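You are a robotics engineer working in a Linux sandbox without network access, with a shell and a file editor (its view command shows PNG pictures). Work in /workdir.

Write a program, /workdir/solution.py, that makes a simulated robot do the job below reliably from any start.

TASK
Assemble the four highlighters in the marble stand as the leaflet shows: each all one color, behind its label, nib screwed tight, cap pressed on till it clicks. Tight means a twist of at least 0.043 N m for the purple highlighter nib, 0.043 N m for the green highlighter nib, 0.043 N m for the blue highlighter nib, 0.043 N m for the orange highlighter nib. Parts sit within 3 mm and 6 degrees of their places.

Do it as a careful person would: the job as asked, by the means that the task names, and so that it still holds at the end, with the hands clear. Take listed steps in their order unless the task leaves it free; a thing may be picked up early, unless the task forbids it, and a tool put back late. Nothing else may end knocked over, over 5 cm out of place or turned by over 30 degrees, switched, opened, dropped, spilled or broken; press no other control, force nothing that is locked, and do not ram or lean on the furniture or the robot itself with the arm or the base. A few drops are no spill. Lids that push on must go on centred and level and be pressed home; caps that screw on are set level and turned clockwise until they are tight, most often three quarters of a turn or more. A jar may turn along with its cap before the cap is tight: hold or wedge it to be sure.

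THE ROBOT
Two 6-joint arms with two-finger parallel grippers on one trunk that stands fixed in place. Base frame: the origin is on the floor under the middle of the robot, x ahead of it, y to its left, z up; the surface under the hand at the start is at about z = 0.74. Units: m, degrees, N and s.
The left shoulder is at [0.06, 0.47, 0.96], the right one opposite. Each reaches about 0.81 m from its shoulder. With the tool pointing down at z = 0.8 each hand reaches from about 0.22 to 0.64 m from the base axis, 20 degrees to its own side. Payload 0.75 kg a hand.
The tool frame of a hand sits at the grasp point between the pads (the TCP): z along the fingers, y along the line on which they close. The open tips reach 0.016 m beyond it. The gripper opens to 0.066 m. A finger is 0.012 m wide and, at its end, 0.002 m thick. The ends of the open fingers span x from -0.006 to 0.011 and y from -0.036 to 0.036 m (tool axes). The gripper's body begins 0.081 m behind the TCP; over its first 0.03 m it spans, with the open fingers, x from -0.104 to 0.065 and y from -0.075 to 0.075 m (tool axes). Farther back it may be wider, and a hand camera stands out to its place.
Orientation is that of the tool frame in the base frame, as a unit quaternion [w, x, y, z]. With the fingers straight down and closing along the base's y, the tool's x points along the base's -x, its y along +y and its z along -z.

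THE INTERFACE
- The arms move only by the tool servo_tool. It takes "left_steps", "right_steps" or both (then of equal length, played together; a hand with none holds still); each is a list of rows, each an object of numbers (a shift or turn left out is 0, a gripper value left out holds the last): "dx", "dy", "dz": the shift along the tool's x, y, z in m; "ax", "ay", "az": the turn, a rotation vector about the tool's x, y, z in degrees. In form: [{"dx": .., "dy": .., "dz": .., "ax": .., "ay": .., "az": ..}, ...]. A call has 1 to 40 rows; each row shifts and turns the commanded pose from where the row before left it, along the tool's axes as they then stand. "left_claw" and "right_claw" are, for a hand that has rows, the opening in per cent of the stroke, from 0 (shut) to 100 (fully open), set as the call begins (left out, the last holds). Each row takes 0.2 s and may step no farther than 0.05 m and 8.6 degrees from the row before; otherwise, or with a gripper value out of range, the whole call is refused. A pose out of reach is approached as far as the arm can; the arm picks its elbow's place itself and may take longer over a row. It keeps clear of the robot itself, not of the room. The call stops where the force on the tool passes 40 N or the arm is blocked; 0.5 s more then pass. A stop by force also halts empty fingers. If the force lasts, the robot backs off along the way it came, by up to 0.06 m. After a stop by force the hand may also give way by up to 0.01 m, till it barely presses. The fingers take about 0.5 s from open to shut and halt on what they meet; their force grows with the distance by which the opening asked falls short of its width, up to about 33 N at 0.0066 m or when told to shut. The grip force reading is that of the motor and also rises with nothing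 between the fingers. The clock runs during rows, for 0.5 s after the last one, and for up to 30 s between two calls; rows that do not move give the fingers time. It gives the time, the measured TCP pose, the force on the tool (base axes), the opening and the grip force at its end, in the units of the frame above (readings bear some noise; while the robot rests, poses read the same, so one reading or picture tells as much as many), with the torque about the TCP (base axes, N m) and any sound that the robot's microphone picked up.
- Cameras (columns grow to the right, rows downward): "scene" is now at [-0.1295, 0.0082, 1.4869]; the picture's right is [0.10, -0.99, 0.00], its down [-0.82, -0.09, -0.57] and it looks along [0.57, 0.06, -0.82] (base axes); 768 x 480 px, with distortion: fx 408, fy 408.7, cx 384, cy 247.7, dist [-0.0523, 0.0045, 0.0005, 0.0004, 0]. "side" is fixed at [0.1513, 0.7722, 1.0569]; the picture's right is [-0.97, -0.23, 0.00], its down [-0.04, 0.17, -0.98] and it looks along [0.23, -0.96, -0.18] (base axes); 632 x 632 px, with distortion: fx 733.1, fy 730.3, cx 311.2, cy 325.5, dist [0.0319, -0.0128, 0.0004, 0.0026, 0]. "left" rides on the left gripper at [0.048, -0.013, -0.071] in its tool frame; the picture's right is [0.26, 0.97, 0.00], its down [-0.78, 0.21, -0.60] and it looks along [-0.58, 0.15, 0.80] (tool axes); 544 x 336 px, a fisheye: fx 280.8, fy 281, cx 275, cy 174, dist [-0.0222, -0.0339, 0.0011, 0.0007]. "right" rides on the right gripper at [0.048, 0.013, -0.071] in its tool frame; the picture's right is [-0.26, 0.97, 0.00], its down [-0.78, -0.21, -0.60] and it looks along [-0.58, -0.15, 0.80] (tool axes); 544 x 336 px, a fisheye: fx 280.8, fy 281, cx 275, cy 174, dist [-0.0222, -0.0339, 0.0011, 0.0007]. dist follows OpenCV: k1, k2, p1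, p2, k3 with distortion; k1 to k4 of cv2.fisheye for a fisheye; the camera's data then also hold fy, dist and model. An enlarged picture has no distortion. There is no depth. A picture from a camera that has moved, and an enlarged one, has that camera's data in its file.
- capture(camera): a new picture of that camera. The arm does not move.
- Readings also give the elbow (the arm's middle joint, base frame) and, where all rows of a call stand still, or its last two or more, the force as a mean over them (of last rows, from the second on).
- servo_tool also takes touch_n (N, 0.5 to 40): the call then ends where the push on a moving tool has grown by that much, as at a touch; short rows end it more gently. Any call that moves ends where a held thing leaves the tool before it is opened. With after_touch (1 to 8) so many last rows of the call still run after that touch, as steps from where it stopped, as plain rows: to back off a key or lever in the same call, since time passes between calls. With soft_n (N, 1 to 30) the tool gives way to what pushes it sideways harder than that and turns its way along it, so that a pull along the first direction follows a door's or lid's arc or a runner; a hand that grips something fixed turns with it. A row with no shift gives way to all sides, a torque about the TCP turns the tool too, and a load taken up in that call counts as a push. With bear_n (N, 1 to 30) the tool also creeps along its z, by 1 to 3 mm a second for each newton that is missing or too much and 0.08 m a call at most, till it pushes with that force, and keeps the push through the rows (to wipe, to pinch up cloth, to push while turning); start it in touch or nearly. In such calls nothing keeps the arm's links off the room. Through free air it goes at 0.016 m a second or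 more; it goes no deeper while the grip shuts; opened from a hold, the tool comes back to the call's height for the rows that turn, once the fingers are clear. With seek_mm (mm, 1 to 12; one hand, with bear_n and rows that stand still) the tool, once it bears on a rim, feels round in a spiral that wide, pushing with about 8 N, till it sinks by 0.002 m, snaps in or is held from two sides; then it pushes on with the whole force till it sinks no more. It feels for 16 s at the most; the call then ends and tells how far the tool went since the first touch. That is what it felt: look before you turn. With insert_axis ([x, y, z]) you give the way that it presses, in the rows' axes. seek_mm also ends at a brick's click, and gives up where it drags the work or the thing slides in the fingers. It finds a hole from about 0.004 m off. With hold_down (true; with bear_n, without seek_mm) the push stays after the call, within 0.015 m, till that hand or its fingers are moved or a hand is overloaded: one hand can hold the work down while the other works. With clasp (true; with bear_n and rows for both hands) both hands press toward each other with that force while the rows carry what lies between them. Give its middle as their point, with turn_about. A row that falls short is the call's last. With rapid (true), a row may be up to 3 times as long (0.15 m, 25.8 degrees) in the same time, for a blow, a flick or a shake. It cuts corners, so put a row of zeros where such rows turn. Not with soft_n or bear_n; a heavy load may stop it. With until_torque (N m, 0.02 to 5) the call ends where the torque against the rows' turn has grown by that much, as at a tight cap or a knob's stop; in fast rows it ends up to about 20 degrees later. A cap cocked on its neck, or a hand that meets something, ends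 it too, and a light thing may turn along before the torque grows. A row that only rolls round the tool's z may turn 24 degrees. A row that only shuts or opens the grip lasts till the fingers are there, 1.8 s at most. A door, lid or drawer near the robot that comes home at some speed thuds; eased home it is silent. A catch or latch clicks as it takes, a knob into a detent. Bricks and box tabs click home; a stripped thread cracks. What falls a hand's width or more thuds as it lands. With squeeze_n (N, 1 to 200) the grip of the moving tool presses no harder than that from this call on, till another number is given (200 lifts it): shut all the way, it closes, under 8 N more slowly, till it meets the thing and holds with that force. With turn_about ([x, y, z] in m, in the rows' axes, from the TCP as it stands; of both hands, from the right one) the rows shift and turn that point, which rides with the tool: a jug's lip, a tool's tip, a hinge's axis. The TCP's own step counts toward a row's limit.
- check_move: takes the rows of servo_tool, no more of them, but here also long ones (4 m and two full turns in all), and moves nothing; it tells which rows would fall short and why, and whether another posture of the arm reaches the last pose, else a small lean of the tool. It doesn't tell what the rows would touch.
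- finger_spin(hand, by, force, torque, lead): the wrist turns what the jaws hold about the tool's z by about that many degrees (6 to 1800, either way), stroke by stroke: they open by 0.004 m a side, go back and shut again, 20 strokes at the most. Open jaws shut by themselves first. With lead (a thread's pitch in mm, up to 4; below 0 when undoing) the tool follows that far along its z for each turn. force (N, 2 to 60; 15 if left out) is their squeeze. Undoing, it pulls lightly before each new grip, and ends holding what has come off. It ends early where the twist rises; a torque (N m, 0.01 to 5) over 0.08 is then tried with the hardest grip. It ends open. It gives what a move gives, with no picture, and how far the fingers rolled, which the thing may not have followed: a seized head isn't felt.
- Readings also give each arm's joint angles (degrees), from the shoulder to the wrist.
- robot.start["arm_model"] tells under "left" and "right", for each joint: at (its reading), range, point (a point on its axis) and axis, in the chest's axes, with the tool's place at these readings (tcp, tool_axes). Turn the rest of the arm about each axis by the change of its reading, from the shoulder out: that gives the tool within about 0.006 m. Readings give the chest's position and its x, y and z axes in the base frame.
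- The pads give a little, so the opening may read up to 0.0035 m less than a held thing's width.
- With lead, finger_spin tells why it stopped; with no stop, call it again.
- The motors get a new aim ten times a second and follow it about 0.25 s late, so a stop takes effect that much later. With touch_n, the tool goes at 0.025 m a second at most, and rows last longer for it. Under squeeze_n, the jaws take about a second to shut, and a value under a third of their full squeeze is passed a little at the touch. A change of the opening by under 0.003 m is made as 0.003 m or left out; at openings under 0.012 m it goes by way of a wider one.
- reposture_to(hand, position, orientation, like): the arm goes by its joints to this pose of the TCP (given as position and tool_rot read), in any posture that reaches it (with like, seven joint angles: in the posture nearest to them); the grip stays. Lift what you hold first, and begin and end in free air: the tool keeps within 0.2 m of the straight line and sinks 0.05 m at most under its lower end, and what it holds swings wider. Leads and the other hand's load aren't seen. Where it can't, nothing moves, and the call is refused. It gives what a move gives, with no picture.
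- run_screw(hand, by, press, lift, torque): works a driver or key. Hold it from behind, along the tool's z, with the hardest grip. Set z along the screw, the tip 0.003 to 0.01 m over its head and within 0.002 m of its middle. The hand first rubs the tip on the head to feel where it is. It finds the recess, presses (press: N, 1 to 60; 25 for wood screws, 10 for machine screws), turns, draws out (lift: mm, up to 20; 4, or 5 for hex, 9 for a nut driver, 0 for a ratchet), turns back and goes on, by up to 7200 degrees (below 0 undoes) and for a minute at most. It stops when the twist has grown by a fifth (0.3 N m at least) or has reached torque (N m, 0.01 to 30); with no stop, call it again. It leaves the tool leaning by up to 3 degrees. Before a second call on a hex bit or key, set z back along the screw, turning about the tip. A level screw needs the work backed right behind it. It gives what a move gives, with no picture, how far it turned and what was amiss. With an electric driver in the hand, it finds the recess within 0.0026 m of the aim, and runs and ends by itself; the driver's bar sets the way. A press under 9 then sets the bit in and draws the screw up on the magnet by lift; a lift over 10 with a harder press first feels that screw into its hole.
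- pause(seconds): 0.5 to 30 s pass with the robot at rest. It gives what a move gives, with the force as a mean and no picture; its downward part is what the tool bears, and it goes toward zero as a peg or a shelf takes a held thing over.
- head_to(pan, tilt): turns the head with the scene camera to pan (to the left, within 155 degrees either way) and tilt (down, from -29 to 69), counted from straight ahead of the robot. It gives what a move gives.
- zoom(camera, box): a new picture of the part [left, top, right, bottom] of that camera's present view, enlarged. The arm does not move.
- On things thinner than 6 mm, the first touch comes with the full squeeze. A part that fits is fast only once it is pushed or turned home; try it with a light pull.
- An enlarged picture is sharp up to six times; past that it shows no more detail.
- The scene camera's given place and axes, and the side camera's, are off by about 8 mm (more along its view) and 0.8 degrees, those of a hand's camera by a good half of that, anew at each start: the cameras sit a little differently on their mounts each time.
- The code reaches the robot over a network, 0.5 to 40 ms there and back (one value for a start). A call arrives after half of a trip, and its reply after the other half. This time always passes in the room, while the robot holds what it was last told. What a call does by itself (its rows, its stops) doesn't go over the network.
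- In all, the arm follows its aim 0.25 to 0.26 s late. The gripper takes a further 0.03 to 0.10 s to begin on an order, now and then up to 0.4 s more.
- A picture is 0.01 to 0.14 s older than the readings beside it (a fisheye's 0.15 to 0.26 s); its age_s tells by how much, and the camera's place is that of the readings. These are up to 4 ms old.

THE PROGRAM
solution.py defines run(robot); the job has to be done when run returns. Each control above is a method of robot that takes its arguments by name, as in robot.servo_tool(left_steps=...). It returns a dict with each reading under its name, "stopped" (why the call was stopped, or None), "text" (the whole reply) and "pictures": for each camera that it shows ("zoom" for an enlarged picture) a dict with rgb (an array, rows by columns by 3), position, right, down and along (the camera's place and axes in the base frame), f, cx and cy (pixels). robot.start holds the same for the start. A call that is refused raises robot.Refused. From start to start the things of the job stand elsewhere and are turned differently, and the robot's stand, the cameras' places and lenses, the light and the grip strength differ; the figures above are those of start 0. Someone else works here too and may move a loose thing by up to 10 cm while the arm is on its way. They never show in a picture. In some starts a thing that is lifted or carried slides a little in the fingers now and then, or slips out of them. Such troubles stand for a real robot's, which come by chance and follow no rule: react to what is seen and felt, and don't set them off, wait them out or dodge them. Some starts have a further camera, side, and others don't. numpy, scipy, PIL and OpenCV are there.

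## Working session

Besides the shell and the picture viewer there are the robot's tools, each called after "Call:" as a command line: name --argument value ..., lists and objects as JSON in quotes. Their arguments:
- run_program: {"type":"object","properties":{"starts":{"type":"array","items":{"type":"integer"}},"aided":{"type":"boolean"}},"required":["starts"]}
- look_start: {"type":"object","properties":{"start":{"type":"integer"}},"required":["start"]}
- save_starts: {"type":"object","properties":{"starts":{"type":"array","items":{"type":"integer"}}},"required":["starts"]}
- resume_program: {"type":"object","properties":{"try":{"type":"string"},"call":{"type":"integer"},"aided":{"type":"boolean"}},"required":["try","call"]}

Start 0 reads:
clock: 0.0
left_position: [0.3465, 0.0729, 1.0192]
left_tool_rot: [-0.003, 0.001, 1.0, 0.005]
left_contact_force: [0.8, 0.3, -0.5]
left_moment: [0.01, -0.04, 0.01]
left_width: 0.0661
left_grasp_force: 0.1
left_joint angles: [54.2, 27.9, 0.0, 58.0, 0.0, 94.9, 54.1]
left_elbow: [0.1729, 0.314, 1.197]
right_position: [0.3476, -0.2328, 1.0298]
right_tool_rot: [-0.004, -0.001, 1.0, -0.004]
right_contact_force: [-0.6, 0.0, 0.5]
right_moment: [0.01, 0.01, -0.02]
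right_width: 0.0661
right_grasp_force: 0.0
right_joint angles: [39.5, 3.2, 0.0, 91.9, 0.0, 85.5, 39.4]
right_elbow: [0.1191, -0.422, 1.256]
chest position: [0.0001, 0.0002, 0.9602]
chest axes: [[1.0, 0.0, 0.0], [0.0, 1.0, 0.0], [0.0, 0.0, 1.0]]
head pan, tilt: [6.0, 55.1]
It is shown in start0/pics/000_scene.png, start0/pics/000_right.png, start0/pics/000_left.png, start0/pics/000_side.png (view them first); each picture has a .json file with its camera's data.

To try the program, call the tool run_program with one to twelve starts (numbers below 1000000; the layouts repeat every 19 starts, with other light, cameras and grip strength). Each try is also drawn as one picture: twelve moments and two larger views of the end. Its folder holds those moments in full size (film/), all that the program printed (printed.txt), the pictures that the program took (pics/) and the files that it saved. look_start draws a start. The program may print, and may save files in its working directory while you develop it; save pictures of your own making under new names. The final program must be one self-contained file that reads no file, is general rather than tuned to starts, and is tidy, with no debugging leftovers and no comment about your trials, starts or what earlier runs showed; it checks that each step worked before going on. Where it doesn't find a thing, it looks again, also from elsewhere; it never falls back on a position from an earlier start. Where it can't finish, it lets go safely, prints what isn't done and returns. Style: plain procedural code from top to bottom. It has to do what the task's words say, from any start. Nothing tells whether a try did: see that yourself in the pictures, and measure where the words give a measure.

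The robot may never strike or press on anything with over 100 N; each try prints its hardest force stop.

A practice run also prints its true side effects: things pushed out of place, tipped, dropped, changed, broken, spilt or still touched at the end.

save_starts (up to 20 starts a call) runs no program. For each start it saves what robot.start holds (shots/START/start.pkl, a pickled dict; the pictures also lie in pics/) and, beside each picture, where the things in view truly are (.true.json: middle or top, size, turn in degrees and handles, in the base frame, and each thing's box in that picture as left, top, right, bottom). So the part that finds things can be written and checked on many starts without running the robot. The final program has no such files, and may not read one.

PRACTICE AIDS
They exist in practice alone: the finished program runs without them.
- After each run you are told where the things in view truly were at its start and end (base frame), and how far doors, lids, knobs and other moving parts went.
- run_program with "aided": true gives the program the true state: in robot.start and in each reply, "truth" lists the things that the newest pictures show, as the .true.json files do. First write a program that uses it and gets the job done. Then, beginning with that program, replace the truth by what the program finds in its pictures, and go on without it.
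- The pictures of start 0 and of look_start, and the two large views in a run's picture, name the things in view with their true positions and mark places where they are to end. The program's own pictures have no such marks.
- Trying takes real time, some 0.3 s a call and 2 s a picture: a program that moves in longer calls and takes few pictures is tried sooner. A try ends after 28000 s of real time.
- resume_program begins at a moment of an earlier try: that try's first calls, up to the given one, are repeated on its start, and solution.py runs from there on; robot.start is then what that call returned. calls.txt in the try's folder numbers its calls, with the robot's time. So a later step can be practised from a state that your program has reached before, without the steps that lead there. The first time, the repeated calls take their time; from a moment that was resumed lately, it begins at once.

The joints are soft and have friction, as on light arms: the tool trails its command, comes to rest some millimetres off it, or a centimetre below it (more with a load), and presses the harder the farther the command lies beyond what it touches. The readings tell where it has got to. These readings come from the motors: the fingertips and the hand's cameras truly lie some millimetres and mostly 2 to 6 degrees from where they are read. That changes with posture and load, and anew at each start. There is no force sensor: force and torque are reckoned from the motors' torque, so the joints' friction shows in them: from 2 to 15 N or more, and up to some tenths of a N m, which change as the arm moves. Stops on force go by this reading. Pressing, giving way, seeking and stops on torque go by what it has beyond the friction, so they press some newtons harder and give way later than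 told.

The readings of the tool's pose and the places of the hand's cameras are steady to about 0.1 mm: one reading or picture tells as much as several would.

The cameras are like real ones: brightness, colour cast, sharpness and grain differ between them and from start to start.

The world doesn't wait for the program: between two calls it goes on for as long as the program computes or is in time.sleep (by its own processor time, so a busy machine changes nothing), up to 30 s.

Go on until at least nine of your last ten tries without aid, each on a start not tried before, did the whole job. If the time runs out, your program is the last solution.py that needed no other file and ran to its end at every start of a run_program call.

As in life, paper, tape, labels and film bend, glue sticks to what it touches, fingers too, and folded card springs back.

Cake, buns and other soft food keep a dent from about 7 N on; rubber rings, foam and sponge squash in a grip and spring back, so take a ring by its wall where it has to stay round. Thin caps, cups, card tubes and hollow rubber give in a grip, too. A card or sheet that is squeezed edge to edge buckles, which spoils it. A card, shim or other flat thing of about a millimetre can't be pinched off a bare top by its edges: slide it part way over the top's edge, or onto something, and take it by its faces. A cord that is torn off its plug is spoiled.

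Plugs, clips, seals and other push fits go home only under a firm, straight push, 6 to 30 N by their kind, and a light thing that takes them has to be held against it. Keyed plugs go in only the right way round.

```bash
cd /workdir; ls -laR . | head -50; nproc; free -g; python3 -V; python3 -c "import cv2, scipy, numpy; print(cv2.__version__, scipy.__version__, numpy.__version__)"; for f in start0/pics/*.json; do echo $f; cat $f; echo; done
```

```text
.:
total 16
drwxr-xr-x  4 agent agent 4096 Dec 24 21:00 .
drwxr-xr-x 22 root  root  4096 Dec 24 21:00 ..
drwxr-xr-x  2 agent agent 4096 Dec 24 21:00 pics
drwxr-xr-x  3 agent agent 4096 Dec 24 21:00 start0

./pics:
total 8
drwxr-xr-x 2 agent agent 4096 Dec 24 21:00 .
drwxr-xr-x 4 agent agent 4096 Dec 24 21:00 ..

./start0:
total 12
drwxr-xr-x 3 agent agent 4096 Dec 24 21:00 .
drwxr-xr-x 4 agent agent 4096 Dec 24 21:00 ..
drwxr-xr-x 2 agent agent 4096 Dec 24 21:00 pics

./start0/pics:
total 1804
drwxr-xr-x 2 agent agent   4096 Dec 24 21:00 .
drwxr-xr-x 3 agent agent   4096 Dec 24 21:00 ..
-rw-r--r-- 1 agent agent    271 Jan  1  1970 000_left.json
-rw-r--r-- 1 agent agent 315592 Jan  1  1970 000_left.png
-rw-r--r-- 1 agent agent    278 Jan  1  1970 000_right.json
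-rw-r--r-- 1 agent agent 306245 Jan  1  1970 000_right.png
-rw-r--r-- 1 agent agent    275 Jan  1  1970 000_scene.json
-rw-r--r-- 1 agent agent 522813 Jan  1  1970 000_scene.png
-rw-r--r-- 1 agent agent    277 Jan  1  1970 000_side.json
-rw-r--r-- 1 agent agent 670298 Jan  1  1970 000_side.png
2
               total        used        free      shared  buff/cache   available
Mem:               3           0           3           0           0           3
Swap:              0           0           0
Python 3.13.15
4.12.0 1.16.1 2.3.5
start0/pics/000_left.json
{"position": [0.2991, 0.0592, 1.09], "right": [-0.2551, 0.9669, 0.0108], "down": [0.78, 0.1991, 0.5933], "along": [0.5715, 0.1598, -0.8049], "f": 280.8, "cx": 275.0, "cy": 174.0, "fy": 281.0, "dist": [-0.0222, -0.0339, 0.0011, 0.0007], "model": "fisheye", "age_s": 0.218}
start0/pics/000_right.json
{"position": [0.3001, -0.2188, 1.1004], "right": [0.2535, 0.9673, -0.0094], "down": [0.7806, -0.1988, 0.5925], "along": [0.5713, -0.1575, -0.8054], "f": 280.8, "cx": 275.0, "cy": 174.0, "fy": 281.0, "dist": [-0.0222, -0.0339, 0.0011, 0.0007], "model": "fisheye", "age_s": 0.195}
start0/pics/000_scene.json
{"position": [-0.1295, 0.0082, 1.4869], "right": [0.1046, -0.9945, 0.0], "down": [-0.8155, -0.0857, -0.5724], "along": [0.5692, 0.0599, -0.82], "f": 408.0, "cx": 384.0, "cy": 247.7, "fy": 408.7, "dist": [-0.0523, 0.0045, 0.0005, 0.0004, 0], "model": "radial", "age_s": 0.085}
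start0/pics/000_side.json
{"position": [0.1513, 0.7722, 1.0569], "right": [-0.9723, -0.2338, 0.0], "down": [-0.0411, 0.1708, -0.9845], "along": [0.2301, -0.9572, -0.1757], "f": 733.1, "cx": 311.2, "cy": 325.5, "fy": 730.3, "dist": [0.0319, -0.0128, 0.0004, 0.0026, 0], "model": "radial", "age_s": 0.105}
```

View /workdir/start0/pics/000_scene.png

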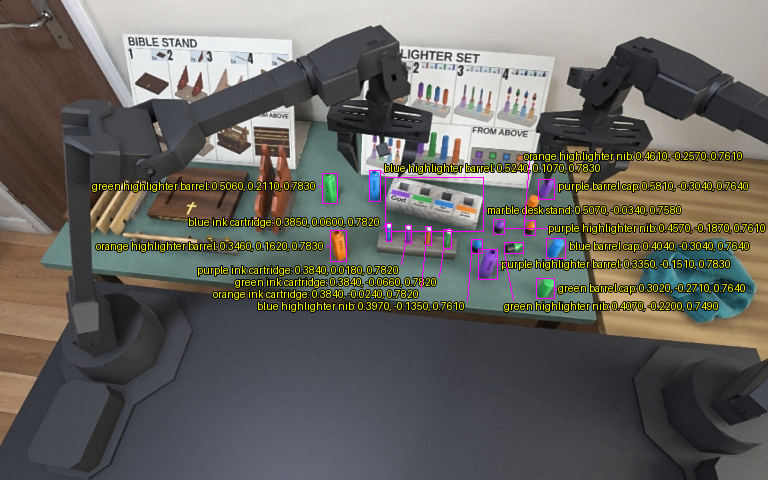

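View /workdir/start0/pics/000_right.png

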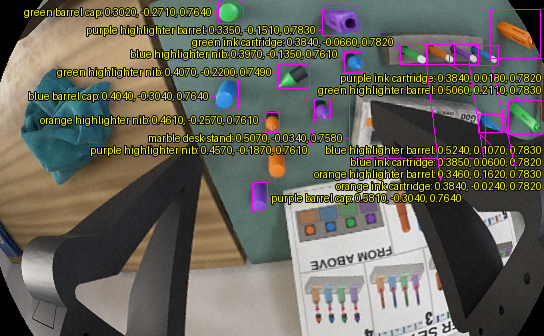

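View /workdir/start0/pics/000_left.png

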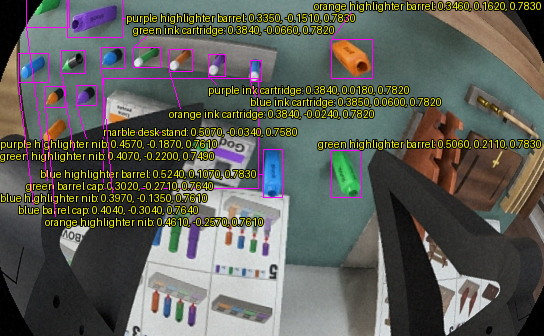

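View /workdir/start0/pics/000_side.png

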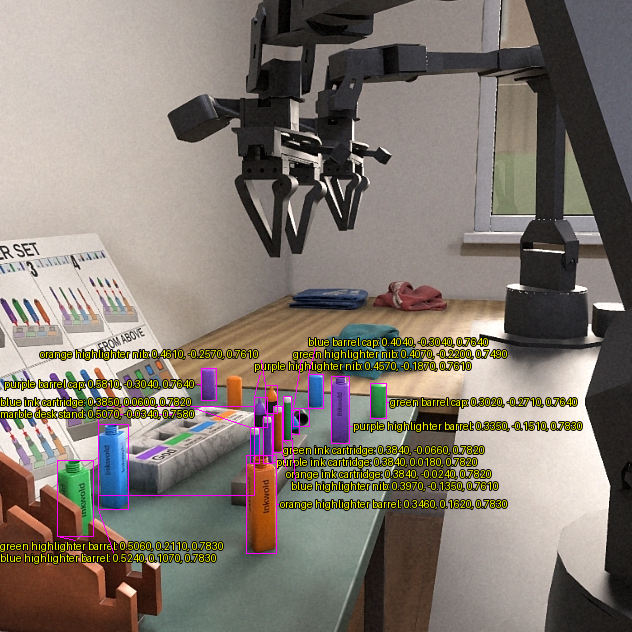

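Call:
save_starts --starts '[0,1,2,3,4,5,6,7,8,9,10,11,12,13,14,15,16,17,18]'

```text
shots/0: start.pkl, pics/000_scene.true.json, pics/000_right.true.json, pics/000_left.true.json, pics/000_side.true.json
shots/1: start.pkl, pics/000_scene.true.json, pics/000_right.true.json, pics/000_left.true.json, pics/000_side.true.json
shots/2: start.pkl, pics/000_scene.true.json, pics/000_right.true.json, pics/000_left.true.json, pics/000_side.true.json
shots/3: start.pkl, pics/000_scene.true.json, pics/000_right.true.json, pics/000_left.true.json, pics/000_side.true.json
shots/4: start.pkl, pics/000_scene.true.json, pics/000_right.true.json, pics/000_left.true.json, pics/000_side.true.json
shots/5: start.pkl, pics/000_scene.true.json, pics/000_right.true.json, pics/000_left.true.json, pics/000_side.true.json
shots/6: start.pkl, pics/000_scene.true.json, pics/000_right.true.json, pics/000_left.true.json, pics/000_side.true.json
shots/7: start.pkl, pics/000_scene.true.json, pics/000_right.true.json, pics/000_left.true.json, pics/000_side.true.json
shots/8: start.pkl, pics/000_scene.true.json, pics/000_right.true.json, pics/000_left.true.json, pics/000_side.true.json
shots/9: start.pkl, pics/000_scene.true.json, pics/000_right.true.json, pics/000_left.true.json, pics/000_side.true.json
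shots/10: start.pkl, pics/000_scene.true.json, pics/000_right.true.json, pics/000_left.true.json, pics/000_side.true.json
shots/11: start.pkl, pics/000_scene.true.json, pics/000_right.true.json, pics/000_left.true.json, pics/000_side.true.json
shots/12: start.pkl, pics/000_scene.true.json, pics/000_right.true.json, pics/000_left.true.json, pics/000_side.true.json
shots/13: start.pkl, pics/000_scene.true.json, pics/000_right.true.json, pics/000_left.true.json, pics/000_side.true.json
shots/14: start.pkl, pics/000_scene.true.json, pics/000_right.true.json, pics/000_left.true.json, pics/000_side.true.json
shots/15: start.pkl, pics/000_scene.true.json, pics/000_right.true.json, pics/000_left.true.json, pics/000_side.true.json
shots/16: start.pkl, pics/000_scene.true.json, pics/000_right.true.json, pics/000_left.true.json, pics/000_side.true.json
shots/17: start.pkl, pics/000_scene.true.json, pics/000_right.true.json, pics/000_left.true.json, pics/000_side.true.json
shots/18: start.pkl, pics/000_scene.true.json, pics/000_right.true.json, pics/000_left.true.json, pics/000_side.true.json
```

```bash
cd /workdir; ls -R shots/0 shots/1; cat shots/0/pics/000_scene.true.json | python3 -m json.tool --compact | head -c 7000; echo; python3 -c "
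import pickle
s=pickle.load(open('shots/0/start.pkl','rb'))
for k,v in s.items():
    if k=='pictures':
        for c,p in v.items(): print(c,{a:(b.shape if hasattr(b,'shape') else b) for a,b in p.items()})
    else: print(k,':',v)
"
```

```text
shots/0:
pics
start.pkl

shots/0/pics:
000_left.json
000_left.png
000_left.true.json
000_right.json
000_right.png
000_right.true.json
000_scene.json
000_scene.png
000_scene.true.json
000_side.json
000_side.png
000_side.true.json

shots/1:
pics
start.pkl

shots/1/pics:
000_left.json
000_left.png
000_left.true.json
000_right.json
000_right.png
000_right.true.json
000_scene.json
000_scene.png
000_scene.true.json
000_side.json
000_side.png
000_side.true.json
{"time_s":0.0,"things":[{"name":"marble desk stand","centre":[0.507,-0.034,0.758],"size":[0.216,0.08,0.036],"yaw":-101.0,"tilt":0,"foot_top_z":[0.74,0.776],"box":[385,177,483,231]},{"name":"purple highlighter barrel","centre":[0.335,-0.151,0.783],"size":[0.022,0.022,0.086],"yaw":5.0,"tilt":0,"foot_top_z":[0.74,0.826],"box":[478,249,497,279]},{"name":"purple ink cartridge","centre":[0.384,0.018,0.782],"size":[0.009,0.009,0.074],"yaw":-90.0,"tilt":0,"foot_top_z":[0.745,0.819],"box":[405,225,411,243]},{"name":"green highlighter barrel","centre":[0.506,0.211,0.783],"size":[0.022,0.022,0.086],"yaw":-115.0,"tilt":0,"foot_top_z":[0.74,0.826],"box":[322,173,337,203]},{"name":"green ink cartridge","centre":[0.384,-0.066,0.782],"size":[0.009,0.009,0.074],"yaw":-90.0,"tilt":0,"foot_top_z":[0.745,0.819],"box":[443,229,451,248]},{"name":"blue highlighter barrel","centre":[0.524,0.107,0.783],"size":[0.022,0.022,0.086],"yaw":180.0,"tilt":0,"foot_top_z":[0.74,0.826],"box":[369,170,380,201]},{"name":"blue ink cartridge","centre":[0.385,0.06,0.782],"size":[0.009,0.009,0.074],"yaw":-90.0,"tilt":0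,"foot_top_z":[0.745,0.819],"box":[386,223,391,241]},{"name":"orange highlighter barrel","centre":[0.346,0.162,0.783],"size":[0.022,0.022,0.086],"yaw":-140.0,"tilt":0,"foot_top_z":[0.74,0.826],"box":[330,230,346,261]},{"name":"orange ink cartridge","centre":[0.384,-0.024,0.782],"size":[0.009,0.009,0.074],"yaw":-90.0,"tilt":0,"foot_top_z":[0.745,0.819],"box":[425,226,431,245]},{"name":"purple highlighter nib","centre":[0.457,-0.187,0.761],"size":[0.018,0.018,0.042],"yaw":-85.0,"tilt":0,"foot_top_z":[0.74,0.781],"box":[493,219,504,234]},{"name":"purple barrel cap","centre":[0.581,-0.304,0.764],"size":[0.023,0.023,0.048],"yaw":-99.0,"tilt":0,"foot_top_z":[0.74,0.788],"box":[538,179,554,199]},{"name":"green highlighter nib","centre":[0.407,-0.22,0.749],"size":[0.018,0.018,0.042],"yaw":-67.0,"tilt":90,"foot_top_z":[0.74,0.758],"box":[504,242,523,253]},{"name":"green barrel cap","centre":[0.302,-0.271,0.764],"size":[0.023,0.023,0.048],"yaw":-105.0,"tilt":0,"foot_top_z":[0.74,0.788],"box":[536,278,554,298]},{"name":"blue highlighter nib","centre":[0.397,-0.135,0.761],"size":[0.018,0.018,0.042],"yaw":-108.0,"tilt":0,"foot_top_z":[0.74,0.781],"box":[471,239,482,253]},{"name":"blue barrel cap","centre":[0.404,-0.304,0.764],"size":[0.023,0.023,0.048],"yaw":-53.0,"tilt":0,"foot_top_z":[0.74,0.788],"box":[546,238,565,258]},{"name":"orange highlighter nib","centre":[0.461,-0.257,0.761],"size":[0.018,0.018,0.042],"yaw":-91.0,"tilt":0,"foot_top_z":[0.74,0.781],"box":[524,220,535,235]}]}

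stopped : None
text : clock: 0.0
left_position: [0.3465, 0.0729, 1.0192]
left_tool_rot: [-0.003, 0.001, 1.0, 0.005]
left_contact_force: [0.8, 0.3, -0.5]
left_moment: [0.01, -0.04, 0.01]
left_width: 0.0661
left_grasp_force: 0.1
left_joint angles: [54.2, 27.9, 0.0, 58.0, 0.0, 94.9, 54.1]
left_elbow: [0.1729, 0.314, 1.197]
right_position: [0.3476, -0.2328, 1.0298]
right_tool_rot: [-0.004, -0.001, 1.0, -0.004]
right_contact_force: [-0.6, 0.0, 0.5]
right_moment: [0.01, 0.01, -0.02]
right_width: 0.0661
right_grasp_force: 0.0
right_joint angles: [39.5, 3.2, 0.0, 91.9, 0.0, 85.5, 39.4]
right_elbow: [0.1191, -0.422, 1.256]
chest position: [0.0001, 0.0002, 0.9602]
chest axes: [[1.0, 0.0, 0.0], [0.0, 1.0, 0.0], [0.0, 0.0, 1.0]]
head pan, tilt: [6.0, 55.1]
clock : 0.0
left_position : [0.3465, 0.0729, 1.0192]
left_tool_rot : [-0.003, 0.001, 1.0, 0.005]
left_contact_force : [0.8, 0.3, -0.5]
left_moment : [0.01, -0.04, 0.01]
left_width : 0.0661
left_grasp_force : 0.1
left_joint angles : [54.2, 27.9, 0.0, 58.0, 0.0, 94.9, 54.1]
left_elbow : [0.1729, 0.314, 1.197]
right_position : [0.3476, -0.2328, 1.0298]
right_tool_rot : [-0.004, -0.001, 1.0, -0.004]
right_contact_force : [-0.6, 0.0, 0.5]
right_moment : [0.01, 0.01, -0.02]
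right_width : 0.0661
right_grasp_force : 0.0
right_joint angles : [39.5, 3.2, 0.0, 91.9, 0.0, 85.5, 39.4]
right_elbow : [0.1191, -0.422, 1.256]
chest position : [0.0001, 0.0002, 0.9602]
chest axes : [[1.0, 0.0, 0.0], [0.0, 1.0, 0.0], [0.0, 0.0, 1.0]]
head pan, tilt : [6.0, 55.1]
scene {'position': (3,), 'right': (3,), 'down': (3,), 'along': (3,), 'f': 408.0, 'cx': 384.0, 'cy': 247.7, 'fy': 408.7, 'dist': (5,), 'model': 'radial', 'age_s': 0.085, 'rgb': (480, 768, 3)}
right {'position': (3,), 'right': (3,), 'down': (3,), 'along': (3,), 'f': 280.8, 'cx': 275.0, 'cy': 174.0, 'fy': 281.0, 'dist': (4,), 'model': 'fisheye', 'age_s': 0.195, 'rgb': (336, 544, 3)}
left {'position': (3,), 'right': (3,), 'down': (3,), 'along': (3,), 'f': 280.8, 'cx': 275.0, 'cy': 174.0, 'fy': 281.0, 'dist': (4,), 'model': 'fisheye', 'age_s': 0.218, 'rgb': (336, 544, 3)}
side {'position': (3,), 'right': (3,), 'down': (3,), 'along': (3,), 'f': 733.1, 'cx': 311.2, 'cy': 325.5, 'fy': 730.3, 'dist': (5,), 'model': 'radial', 'age_s': 0.105, 'rgb': (632, 632, 3)}
arm_model : {'left': {'at': [54.17, 27.89, 0.01, 57.97, 0.02, 94.88, 54.05], 'range': [[-175.0, 175.0], [-104.0, 70.0], [0.0, 0.0], [2.0, 178.0], [-175.0, 175.0], [-105.0, 126.0], [-175.0, 175.0]], 'point': [[0.06, 0.47, -0.048], [0.06, 0.47, 0.0], [0.06, 0.47, 0.0], [0.1729, 0.3136, 0.2373], [0.2897, 0.1518, 0.2518], [0.3481, 0.071, 0.259], [0.3473, 0.072, 0.1542]], 'axis': [[0.0, 0.0, -1.0], [0.8108, 0.5853, 0.0], [0.0, 0.0, 0.0], [0.8108, 0.5853, 0.0], [-0.5838, 0.8087, -0.0722], [0.8108, 0.5853, -0.0003], [0.0078, -0.0103, 0.9999]], 'slides': [False, False, False, False, False, False, False], 'tcp': [0.3466, 0.073, 0.0593], 'tool_axes': [[-1.0, 0.0013, 0.007], [0.0014, 0.9999, 0.0102], [-0.007, 0.0103, -0.9999]]}, 'right': {'at': [39.53, 3.18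, 0.0, 91.91, -0.01, 85.53, 39.36], 'range': [[-175.0, 175.0], [-104.0, 70.0], [0.0, 0.0], [2.0, 178.0], [-175.0, 175.0], [-105.0, 126.0], [-175.0, 175.0]], 'point': [[0.06, -0.47, -0.0481], [0.06, -0.47, 0.0], [0.06, -0.47, 0.0], [0.1187, -0.4216, 0.2962], [0.2724, -0.2948, 0.2785], [0.3492, -0.2314, 0.2696], [0.3483, -0.2321, 0.1649]], 'axis': [[0.0, 0.0, 1.0], [-0.6364, 0.7713, 0.0], [0.0, 0.0, 0.0], [-0.6364, 0.7713, 0.0], [0.7683, 0.6339, -0.0887], [-0.6364, 0.7713, -0.0002], [-0.0082, -0.0071, -0.9999]], 'slides': [False, False, False, False, False, False, False], 'tcp': [0.3476, -0.2328, 0.0699], 'tool_axes': [[-1.0, -0.0021, 0.0074], [-0.0021, 1.0, -0.007], [-0.0074, -0.0071, -0.9999]]}}
```

```bash
cd /workdir; mkdir -p dev view; cat > dev/lst.py <<'E'
import json,pickle,glob,sys
for i in range(19):
    T={}
    for f in glob.glob(f'shots/{i}/pics/*.true.json'):
        for t in json.load(open(f))['things']: T[t['name']]=t
    s=pickle.load(open(f'shots/{i}/start.pkl','rb'))
    print('==',i,s['left_position'],s['right_position'],s['chest position'],s['head pan, tilt'],list(s['pictures']), s['pictures']['scene']['position'])
    for n in sorted(T,key=lambda n:n.split()[-1]+n):
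        t=T[n]; print('   ',n.ljust(28),t['centre'],t['size'],t['yaw'],t['tilt'],t['foot_top_z'])
E
python3 dev/lst.py | head -150
python3 - <<'E'
import cv2,numpy as np
ims=[cv2.imread(f'/workdir/shots/{i}/pics/000_scene.png') for i in range(19)]
for k in range(3):
    g=ims[k*6:k*6+6]
    cv2.imwrite(f'/workdir/view/m{k}.png',np.vstack([np.hstack(g[j:j+2]) for j in range(0,6,2)]))
E
```

```text
== 0 [0.3465, 0.0729, 1.0192] [0.3476, -0.2328, 1.0298] [0.0001, 0.0002, 0.9602] [6.0, 55.1] ['scene', 'right', 'left', 'side'] [-0.1295  0.0082  1.4869]
    blue highlighter barrel      [0.524, 0.107, 0.783] [0.022, 0.022, 0.086] 180.0 0 [0.74, 0.826]
    green highlighter barrel     [0.506, 0.211, 0.783] [0.022, 0.022, 0.086] -115.0 0 [0.74, 0.826]
    orange highlighter barrel    [0.346, 0.162, 0.783] [0.022, 0.022, 0.086] -140.0 0 [0.74, 0.826]
    purple highlighter barrel    [0.335, -0.151, 0.783] [0.022, 0.022, 0.086] 5.0 0 [0.74, 0.826]
    blue barrel cap              [0.404, -0.304, 0.764] [0.023, 0.023, 0.048] -53.0 0 [0.74, 0.788]
    green barrel cap             [0.302, -0.271, 0.764] [0.023, 0.023, 0.048] -105.0 0 [0.74, 0.788]
    purple barrel cap            [0.581, -0.304, 0.764] [0.023, 0.023, 0.048] -99.0 0 [0.74, 0.788]
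    blue ink cartridge           [0.385, 0.06, 0.782] [0.009, 0.009, 0.074] -90.0 0 [0.745, 0.819]
    green ink cartridge          [0.384, -0.066, 0.782] [0.009, 0.009, 0.074] -90.0 0 [0.745, 0.819]
    orange ink cartridge         [0.384, -0.024, 0.782] [0.009, 0.009, 0.074] -90.0 0 [0.745, 0.819]
    purple ink cartridge         [0.384, 0.018, 0.782] [0.009, 0.009, 0.074] -90.0 0 [0.745, 0.819]
    blue highlighter nib         [0.397, -0.135, 0.761] [0.018, 0.018, 0.042] -108.0 0 [0.74, 0.781]
    green highlighter nib        [0.407, -0.22, 0.749] [0.018, 0.018, 0.042] -67.0 90 [0.74, 0.758]
    orange highlighter nib       [0.461, -0.257, 0.761] [0.018, 0.018, 0.042] -91.0 0 [0.74, 0.781]
    purple highlighter nib       [0.457, -0.187, 0.761] [0.018, 0.018, 0.042] -85.0 0 [0.74, 0.781]
    marble desk stand            [0.507, -0.034, 0.758] [0.216, 0.08, 0.036] -101.0 0 [0.74, 0.776]
== 1 [0.2955, 0.1959, 1.0922] [0.273, -0.0979, 1.0805] [-0.0, -0.0001, 0.9601] [10.9, 47.0] ['scene', 'right', 'left', 'side'] [-0.1218  0.0163  1.4985]
    blue highlighter barrel      [0.583, 0.34, 0.783] [0.022, 0.022, 0.086] -178.0 0 [0.74, 0.826]
    green highlighter barrel     [0.407, 0.321, 0.783] [0.022, 0.022, 0.086] 90.0 0 [0.74, 0.826]
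    orange highlighter barrel    [0.302, 0.305, 0.783] [0.022, 0.022, 0.086] 62.0 0 [0.74, 0.826]
    purple highlighter barrel    [0.331, 0.223, 0.783] [0.022, 0.022, 0.086] -101.0 0 [0.74, 0.826]
    blue barrel cap              [0.3, -0.139, 0.764] [0.023, 0.023, 0.048] -114.0 0 [0.74, 0.788]
    green barrel cap             [0.328, -0.19, 0.764] [0.023, 0.023, 0.048] -75.0 0 [0.74, 0.788]
    purple barrel cap            [0.473, -0.145, 0.764] [0.023, 0.023, 0.048] -97.0 0 [0.74, 0.788]
    blue ink cartridge           [0.318, 0.102, 0.782] [0.009, 0.009, 0.074] -99.0 0 [0.745, 0.819]
    green ink cartridge          [0.298, -0.022, 0.782] [0.009, 0.009, 0.074] -99.0 0 [0.745, 0.819]
    orange ink cartridge         [0.305, 0.019, 0.782] [0.009, 0.009, 0.074] -99.0 0 [0.745, 0.819]
    purple ink cartridge         [0.311, 0.061, 0.782] [0.009, 0.009, 0.074] -99.0 0 [0.745, 0.819]
    blue highlighter nib         [0.464, -0.095, 0.761] [0.018, 0.018, 0.042] -103.0 0 [0.74, 0.781]
    green highlighter nib        [0.468, -0.046, 0.749] [0.018, 0.018, 0.042] 126.0 90 [0.74, 0.758]
    orange highlighter nib       [0.328, -0.074, 0.761] [0.018, 0.018, 0.042] -73.0 0 [0.74, 0.781]
    purple highlighter nib       [0.374, -0.071, 0.761] [0.018, 0.018, 0.042] -100.0 0 [0.74, 0.781]
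    marble desk stand            [0.436, 0.108, 0.758] [0.216, 0.08, 0.036] -110.0 0 [0.74, 0.776]
== 2 [0.3383, 0.104, 1.0277] [0.3169, -0.1583, 1.0785] [-0.0001, -0.0, 0.96] [6.2, 47.5] ['scene', 'right', 'left', 'side'] [-0.1212  0.0092  1.4978]
    blue highlighter barrel      [0.343, 0.251, 0.783] [0.022, 0.022, 0.086] -177.0 0 [0.74, 0.826]
    green highlighter barrel     [0.343, 0.167, 0.783] [0.022, 0.022, 0.086] -42.0 0 [0.74, 0.826]
    orange highlighter barrel    [0.302, 0.116, 0.783] [0.022, 0.022, 0.086] -32.0 0 [0.74, 0.826]
    purple highlighter barrel    [0.478, 0.233, 0.783] [0.022, 0.022, 0.086] -40.0 0 [0.74, 0.826]
    blue barrel cap              [0.458, -0.244, 0.764] [0.023, 0.023, 0.048] -110.0 0 [0.74, 0.788]
    green barrel cap             [0.345, -0.22, 0.764] [0.023, 0.023, 0.048] -95.0 0 [0.74, 0.788]
    purple barrel cap            [0.561, -0.225, 0.764] [0.023, 0.023, 0.048] -126.0 0 [0.74, 0.788]
    blue ink cartridge           [0.345, 0.051, 0.782] [0.009, 0.009, 0.074] -88.0 0 [0.745, 0.819]
    green ink cartridge          [0.35, -0.075, 0.782] [0.009, 0.009, 0.074] -88.0 0 [0.745, 0.819]
    orange ink cartridge         [0.348, -0.033, 0.782] [0.009, 0.009, 0.074] -88.0 0 [0.745, 0.819]
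    purple ink cartridge         [0.347, 0.009, 0.782] [0.009, 0.009, 0.074] -88.0 0 [0.745, 0.819]
    blue highlighter nib         [0.486, -0.098, 0.749] [0.018, 0.018, 0.042] 133.0 90 [0.74, 0.758]
    green highlighter nib        [0.533, -0.137, 0.761] [0.018, 0.018, 0.042] -97.0 0 [0.74, 0.781]
    orange highlighter nib       [0.405, -0.201, 0.761] [0.018, 0.018, 0.042] -69.0 0 [0.74, 0.781]
    purple highlighter nib       [0.411, -0.139, 0.749] [0.018, 0.018, 0.042] 46.0 90 [0.74, 0.758]
    marble desk stand            [0.478, 0.058, 0.758] [0.216, 0.08, 0.036] -80.0 0 [0.74, 0.776]
== 3 [0.3252, 0.141, 1.0292] [0.3316, -0.1245, 1.0154] [-0.0, -0.0, 0.9601] [0.8, 54.6] ['scene', 'right', 'left', 'side'] [-1.2840e-01  1.0000e-03  1.4876e+00]
    blue highlighter barrel      [0.401, 0.221, 0.783] [0.022, 0.022, 0.086] 168.0 0 [0.74, 0.826]
    green highlighter barrel     [0.295, 0.047, 0.783] [0.022, 0.022, 0.086] -68.0 0 [0.74, 0.826]
    orange highlighter barrel    [0.525, 0.286, 0.783] [0.022, 0.022, 0.086] -100.0 0 [0.74, 0.826]
    purple highlighter barrel    [0.3, -0.009, 0.783] [0.022, 0.022, 0.086] -20.0 0 [0.74, 0.826]
    blue barrel cap              [0.535, -0.223, 0.764] [0.023, 0.023, 0.048] -113.0 0 [0.74, 0.788]
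    green barrel cap             [0.371, -0.203, 0.764] [0.023, 0.023, 0.048] -65.0 0 [0.74, 0.788]
    purple barrel cap            [0.624, -0.186, 0.764] [0.023, 0.023, 0.048] -88.0 0 [0.74, 0.788]
    blue ink cartridge           [0.381, 0.127, 0.782] [0.009, 0.009, 0.074] -95.0 0 [0.745, 0.819]
    green ink cartridge          [0.371, 0.002, 0.782] [0.009, 0.009, 0.074] -95.0 0 [0.745, 0.819]
    orange ink cartridge         [0.374, 0.044, 0.782] [0.009, 0.009, 0.074] -95.0 0 [0.745, 0.819]
    purple ink cartridge         [0.378, 0.085, 0.782] [0.009, 0.009, 0.074] -95.0 0 [0.745, 0.819]
    blue highlighter nib         [0.425, -0.108, 0.761] [0.018, 0.018, 0.042] -124.0 0 [0.74, 0.781]
    green highlighter nib        [0.552, -0.115, 0.761] [0.018, 0.018, 0.042] -72.0 0 [0.74, 0.781]
    orange highlighter nib       [0.322, -0.114, 0.761] [0.018, 0.018, 0.042] -91.0 0 [0.74, 0.781]
    purple highlighter nib       [0.34, -0.06, 0.749] [0.018, 0.018, 0.042] 76.0 90 [0.74, 0.758]
    marble desk stand            [0.497, 0.039, 0.758] [0.216, 0.08, 0.036] -69.0 0 [0.74, 0.776]
== 4 [0.337, 0.11, 1.0291] [0.3256, -0.1387, 1.0085] [-0.0002, 0.0002, 0.96] [13.2, 53.0] ['scene', 'right', 'left', 'side'] [-0.1287  0.0184  1.4898]
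    blue highlighter barrel      [0.547, 0.271, 0.783] [0.022, 0.022, 0.086] 85.0 0 [0.74, 0.826]
    green highlighter barrel     [0.399, 0.166, 0.783] [0.022, 0.022, 0.086] 131.0 0 [0.74, 0.826]
    orange highlighter barrel    [0.448, 0.342, 0.783] [0.022, 0.022, 0.086] -2.0 0 [0.74, 0.826]
    purple highlighter barrel    [0.325, 0.104, 0.783] [0.022, 0.022, 0.086] 75.0 0 [0.74, 0.826]
    blue barrel cap              [0.46, -0.181, 0.764] [0.023, 0.023, 0.048] -90.0 0 [0.74, 0.788]
    green barrel cap             [0.42, -0.231, 0.764] [0.023, 0.023, 0.048] -72.0 0 [0.74, 0.788]
    purple barrel cap            [0.611, -0.231, 0.751] [0.023, 0.023, 0.048] -30.0 90 [0.74, 0.763]
    blue ink cartridge           [0.477, 0.103, 0.782] [0.009, 0.009, 0.074] -89.0 0 [0.745, 0.819]
    green ink cartridge          [0.48, -0.023, 0.782] [0.009, 0.009, 0.074] -89.0 0 [0.745, 0.819]
    orange ink cartridge         [0.479, 0.019, 0.782] [0.009, 0.009, 0.074] -89.0 0 [0.745, 0.819]
    purple ink cartridge         [0.478, 0.061, 0.782] [0.009, 0.009, 0.074] -89.0 0 [0.745, 0.819]
    blue highlighter nib         [0.409, -0.08, 0.761] [0.018, 0.018, 0.042] -113.0 0 [0.74, 0.781]
    green highlighter nib        [0.608, -0.096, 0.749] [0.018, 0.018, 0.042] -161.0 90 [0.74, 0.758]
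    orange highlighter nib       [0.529, -0.096, 0.749] [0.018, 0.018, 0.042] 90.0 90 [0.74, 0.758]
    purple highlighter nib       [0.478, -0.084, 0.761] [0.018, 0.018, 0.042] -125.0 0 [0.74, 0.781]
    marble desk stand            [0.573, 0.071, 0.758] [0.216, 0.08, 0.036] -82.0 0 [0.74, 0.776]
== 5 [0.3317, 0.1241, 1.0106] [0.3637, -0.2071, 1.0562] [0.0001, -0.0001, 0.9601] [0.7, 56.7] ['scene', 'right', 'left', 'side'] [-1.3100e-01  1.0000e-03  1.4847e+00]
    blue highlighter barrel      [0.428, 0.359, 0.783] [0.022, 0.022, 0.086] -31.0 0 [0.74, 0.826]
    green highlighter barrel     [0.28, 0.019, 0.783] [0.022, 0.022, 0.086] -79.0 0 [0.74, 0.826]
    orange highlighter barrel    [0.471, 0.315, 0.783] [0.022, 0.022, 0.086] 98.0 0 [0.74, 0.826]
    purple highlighter barrel    [0.365, 0.011, 0.783] [0.022, 0.022, 0.086] -127.0 0 [0.74, 0.826]
    blue barrel cap              [0.423, -0.231, 0.764] [0.023, 0.023, 0.048] -89.0 0 [0.74, 0.788]
    green barrel cap             [0.36, -0.178, 0.751] [0.023, 0.023, 0.048] 116.0 90 [0.74, 0.763]
    purple barrel cap            [0.489, -0.235, 0.764] [0.023, 0.023, 0.048] -80.0 0 [0.74, 0.788]
    blue ink cartridge           [0.351, 0.195, 0.782] [0.009, 0.009, 0.074] -99.0 0 [0.745, 0.819]
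    green ink cartridge          [0.332, 0.07, 0.782] [0.009, 0.009, 0.074] -99.0 0 [0.745, 0.819]
    orange ink cartridge         [0.338, 0.112, 0.782] [0.009, 0.009, 0.074] -99.0 0 [0.745, 0.819]
    purple ink cartridge         [0.345, 0.153, 0.782] [0.009, 0.009, 0.074] -99.0 0 [0.745, 0.819]
    blue highlighter nib         [0.49, -0.185, 0.749] [0.018, 0.018, 0.042] -158.0 90 [0.74, 0.758]
    green highlighter nib        [0.549, -0.129, 0.761] [0.018, 0.018, 0.042] -100.0 0 [0.74, 0.781]
    orange highlighter nib       [0.305, -0.114, 0.761] [0.018, 0.018, 0.042] -117.0 0 [0.74, 0.781]
    purple highlighter nib       [0.422, -0.141, 0.749] [0.018, 0.018, 0.042] -79.0 90 [0.74, 0.758]
    marble desk stand            [0.505, 0.023, 0.758] [0.216, 0.08, 0.036] -80.0 0 [0.74, 0.776]
== 6 [0.3842, 0.3561, 1.0565] [0.2881, -0.0356, 1.044] [-0.0001, 0.0, 0.96] [-9.4, 52.6] ['scene', 'right', 'left', 'side'] [-0.1272 -0.0133  1.4903]
    blue highlighter barrel      [0.597, 0.346, 0.783] [0.022, 0.022, 0.086] 166.0 0 [0.74, 0.826]
    green highlighter barrel     [0.373, 0.337, 0.783] [0.022, 0.022, 0.086] 97.0 0 [0.74, 0.826]
    orange highlighter barrel    [0.338, 0.203, 0.783] [0.022, 0.022, 0.086] -109.0 0 [0.74, 0.826]
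    purple highlighter barrel    [0.375, 0.272, 0.783] [0.022, 0.022, 0.086] 101.0 0 [0.74, 0.826]
    blue barrel cap              [0.435, -0.173, 0.764] [0.023, 0.023, 0.048] -104.0 0 [0.74, 0.788]
    green barrel cap             [0.52, -0.014, 0.764] [0.023, 0.023, 0.048] -115.0 0 [0.74, 0.788]
    purple barrel cap            [0.617, -0.132, 0.764] [0.023, 0.023, 0.048] -118.0 0 [0.74, 0.788]
    blue ink cartridge           [0.402, 0.205, 0.782] [0.009, 0.009, 0.074] -91.0 0 [0.745, 0.819]
    green ink cartridge          [0.399, 0.079, 0.782] [0.009, 0.009, 0.074] -91.0 0 [0.745, 0.819]
    orange ink cartridge         [0.4, 0.121, 0.782] [0.009, 0.009, 0.074] -91.0 0 [0.745, 0.819]
    purple ink cartridge         [0.401, 0.163, 0.782] [0.009, 0.009, 0.074] -91.0 0 [0.745, 0.819]
    blue highlighter nib         [0.595, 0.008, 0.761] [0.018, 0.018, 0.042] -72.0 0 [0.74, 0.781]
    green highlighter nib        [0.595, -0.039, 0.761] [0.018, 0.018, 0.042] -113.0 0 [0.74, 0.781]
    orange highlighter nib       [0.364, -0.001, 0.749] [0.018, 0.018, 0.042] -63.0 90 [0.74, 0.758]
    purple highlighter nib       [0.416, -0.038, 0.761] [0.018, 0.018, 0.042] -124.0 0 [0.74, 0.781]
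    marble desk stand            [0.549, 0.154, 0.758] [0.216, 0.08, 0.036] 105.0 0 [0.74, 0.776]
== 7 [0.3137, 0.165, 1.0449] [0.3497, -0.0557, 1.0182] [-0.0001, 0.0002, 0.9599] [-10.0, 49.5] ['scene', 'right', 'left', 'side'] [-0.124  -0.0147  1.4948]
    blue highlighter barrel      [0.392, 0.221, 0.783] [0.022, 0.022, 0.086] -166.0 0 [0.74, 0.826]
    green highlighter barrel     [0.39, 0.287, 0.783] [0.022, 0.022, 0.086] -65.0 0 [0.74, 0.826]
    orange highlighter barrel    [0.295, 0.224, 0.783] [0.022, 0.022, 0.086] 69.0 0 [0.74, 0.826]
    purple highlighter barrel    [0.459, 0.365, 0.783] [0.022, 0.022, 0.086] -84.0 0 [0.74, 0.826]
    blue barrel cap              [0.509, -0.179, 0.751] [0.023, 0.023, 0.048] 10.0 90 [0.74, 0.763]
    green barrel cap             [0.339, -0.135, 0.751] [0.023, 0.023, 0.048] -4.0 90 [0.74, 0.763]
    purple barrel cap            [0.581, -0.173, 0.764] [0.023, 0.023, 0.048] -88.0 0 [0.74, 0.788]
    blue ink cartridge           [0.365, 0.16, 0.782] [0.009, 0.009, 0.074] -83.0 0 [0.745, 0.819]
    green ink cartridge          [0.381, 0.035, 0.782] [0.009, 0.009, 0.074] -83.0 0 [0.745, 0.819]
    orange ink cartridge         [0.375, 0.077, 0.782] [0.009, 0.009, 0.074] -83.0 0 [0.745, 0.819]
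    purple ink cartridge         [0.37, 0.119, 0.782] [0.009, 0.009, 0.074] -83.0 0 [0.745, 0.819]
    blue highlighter nib         [0.517, -0.021, 0.749] [0.018, 0.018, 0.042] -177.0 90 [0.74, 0.758]
    green highlighter nib        [0.408, -0.07, 0.749] [0.018, 0.018, 0.042] -80.0 90 [0.74, 0.758]
    orange highlighter nib       [0.416, -0.119, 0.761] [0.018, 0.018, 0.042] -81.0 0 [0.74, 0.781]
    purple highlighter nib       [0.448, -0.024, 0.761] [0.018, 0.018, 0.042] -61.0 0 [0.74, 0.781]
    marble desk stand            [0.493, 0.135, 0.758] [0.216, 0.08, 0.036] 78.0 0 [0.74, 0.776]
== 8 [0.3076, 0.1764, 1.0636] [0.2799, -0.0773, 1.0814] [0.0003, 0.0001, 0.9601] [14.1, 54.7] ['scene', 'right', 'left', 'side'] [-0.1308  0.0192  1.4875]
    blue highlighter barrel      [0.521, 0.216, 0.783] [0.022, 0.022, 0.086] 142.0 0 [0.74, 0.826]
    green highlighter barrel     [0.472, 0.26, 0.783] [0.022, 0.022, 0.086] 67.0 0 [0.74, 0.826]
    orange highlighter barrel    [0.305, 0.053, 0.783] [0.022, 0.022, 0.086] 153.0 0 [0.74, 0.826]
    purple highlighter barrel    [0.387, -0.008, 0.783] [0.022, 0.022, 0.086] -173.0 0 [0.74, 0.826]
    blue barrel cap              [0.423, -0.168, 0.764] [0.023, 0.023, 0.048] -101.0 0 [0.74, 0.788]
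    green barrel cap             [0.298, -0.087, 0.764] [0.023, 0.023, 0.048] -59.0 0 [0.74, 0.788]
    purple barrel cap            [0.537, -0.196, 0.751] [0.023, 0.023, 0.048] -26.0 90 [0.74, 0.763]
    blue ink cartridge           [0.4, 0.185, 0.782] [0.009, 0.009, 0.074] -95.0 0 [0.745, 0.819]
    green ink cartridge          [0.39, 0.059, 0.782] [0.009, 0.009, 0.074] -95.0 0 [0.745, 0.819]
    orange ink cartridge         [0.393, 0.101, 0.782] [0.009, 0.009, 0.074] -95.0 0 [0.745, 0.819]
    purple ink cartridge         [0.397, 0.143, 0.782] [0.009, 0.009, 0.074] -95.0 0 [0.745, 0.819]
    blue highlighter nib         [0.459, -0.126, 0.761] [0.018, 0.018, 0.042] -121.0 0 [0.74, 0.781]
    green highlighter nib        [0.395, -0.081, 0.761] [0.018, 0.018, 0.042] -70.0 0 [0.74, 0.781]Traceback (most recent call last):
  File "/workdir/dev/lst.py", line 7, in <module>
    print('==',i,s['left_position'],s['right_position'],s['chest position'],s['head pan, tilt'],list(s['pictures']), s['pictures']['scene']['position'])
    ~~~~~^^^^^^^^^^^^^^^^^^^^^^^^^^^^^^^^^^^^^^^^^^^^^^^^^^^^^^^^^^^^^^^^^^^^^^^^^^^^^^^^^^^^^^^^^^^^^^^^^^^^^^^^^^^^^^^^^^^^^^^^^^^^^^^^^^^^^^^^^^^^^^^
BrokenPipeError: [Errno 32] Broken pipe
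```

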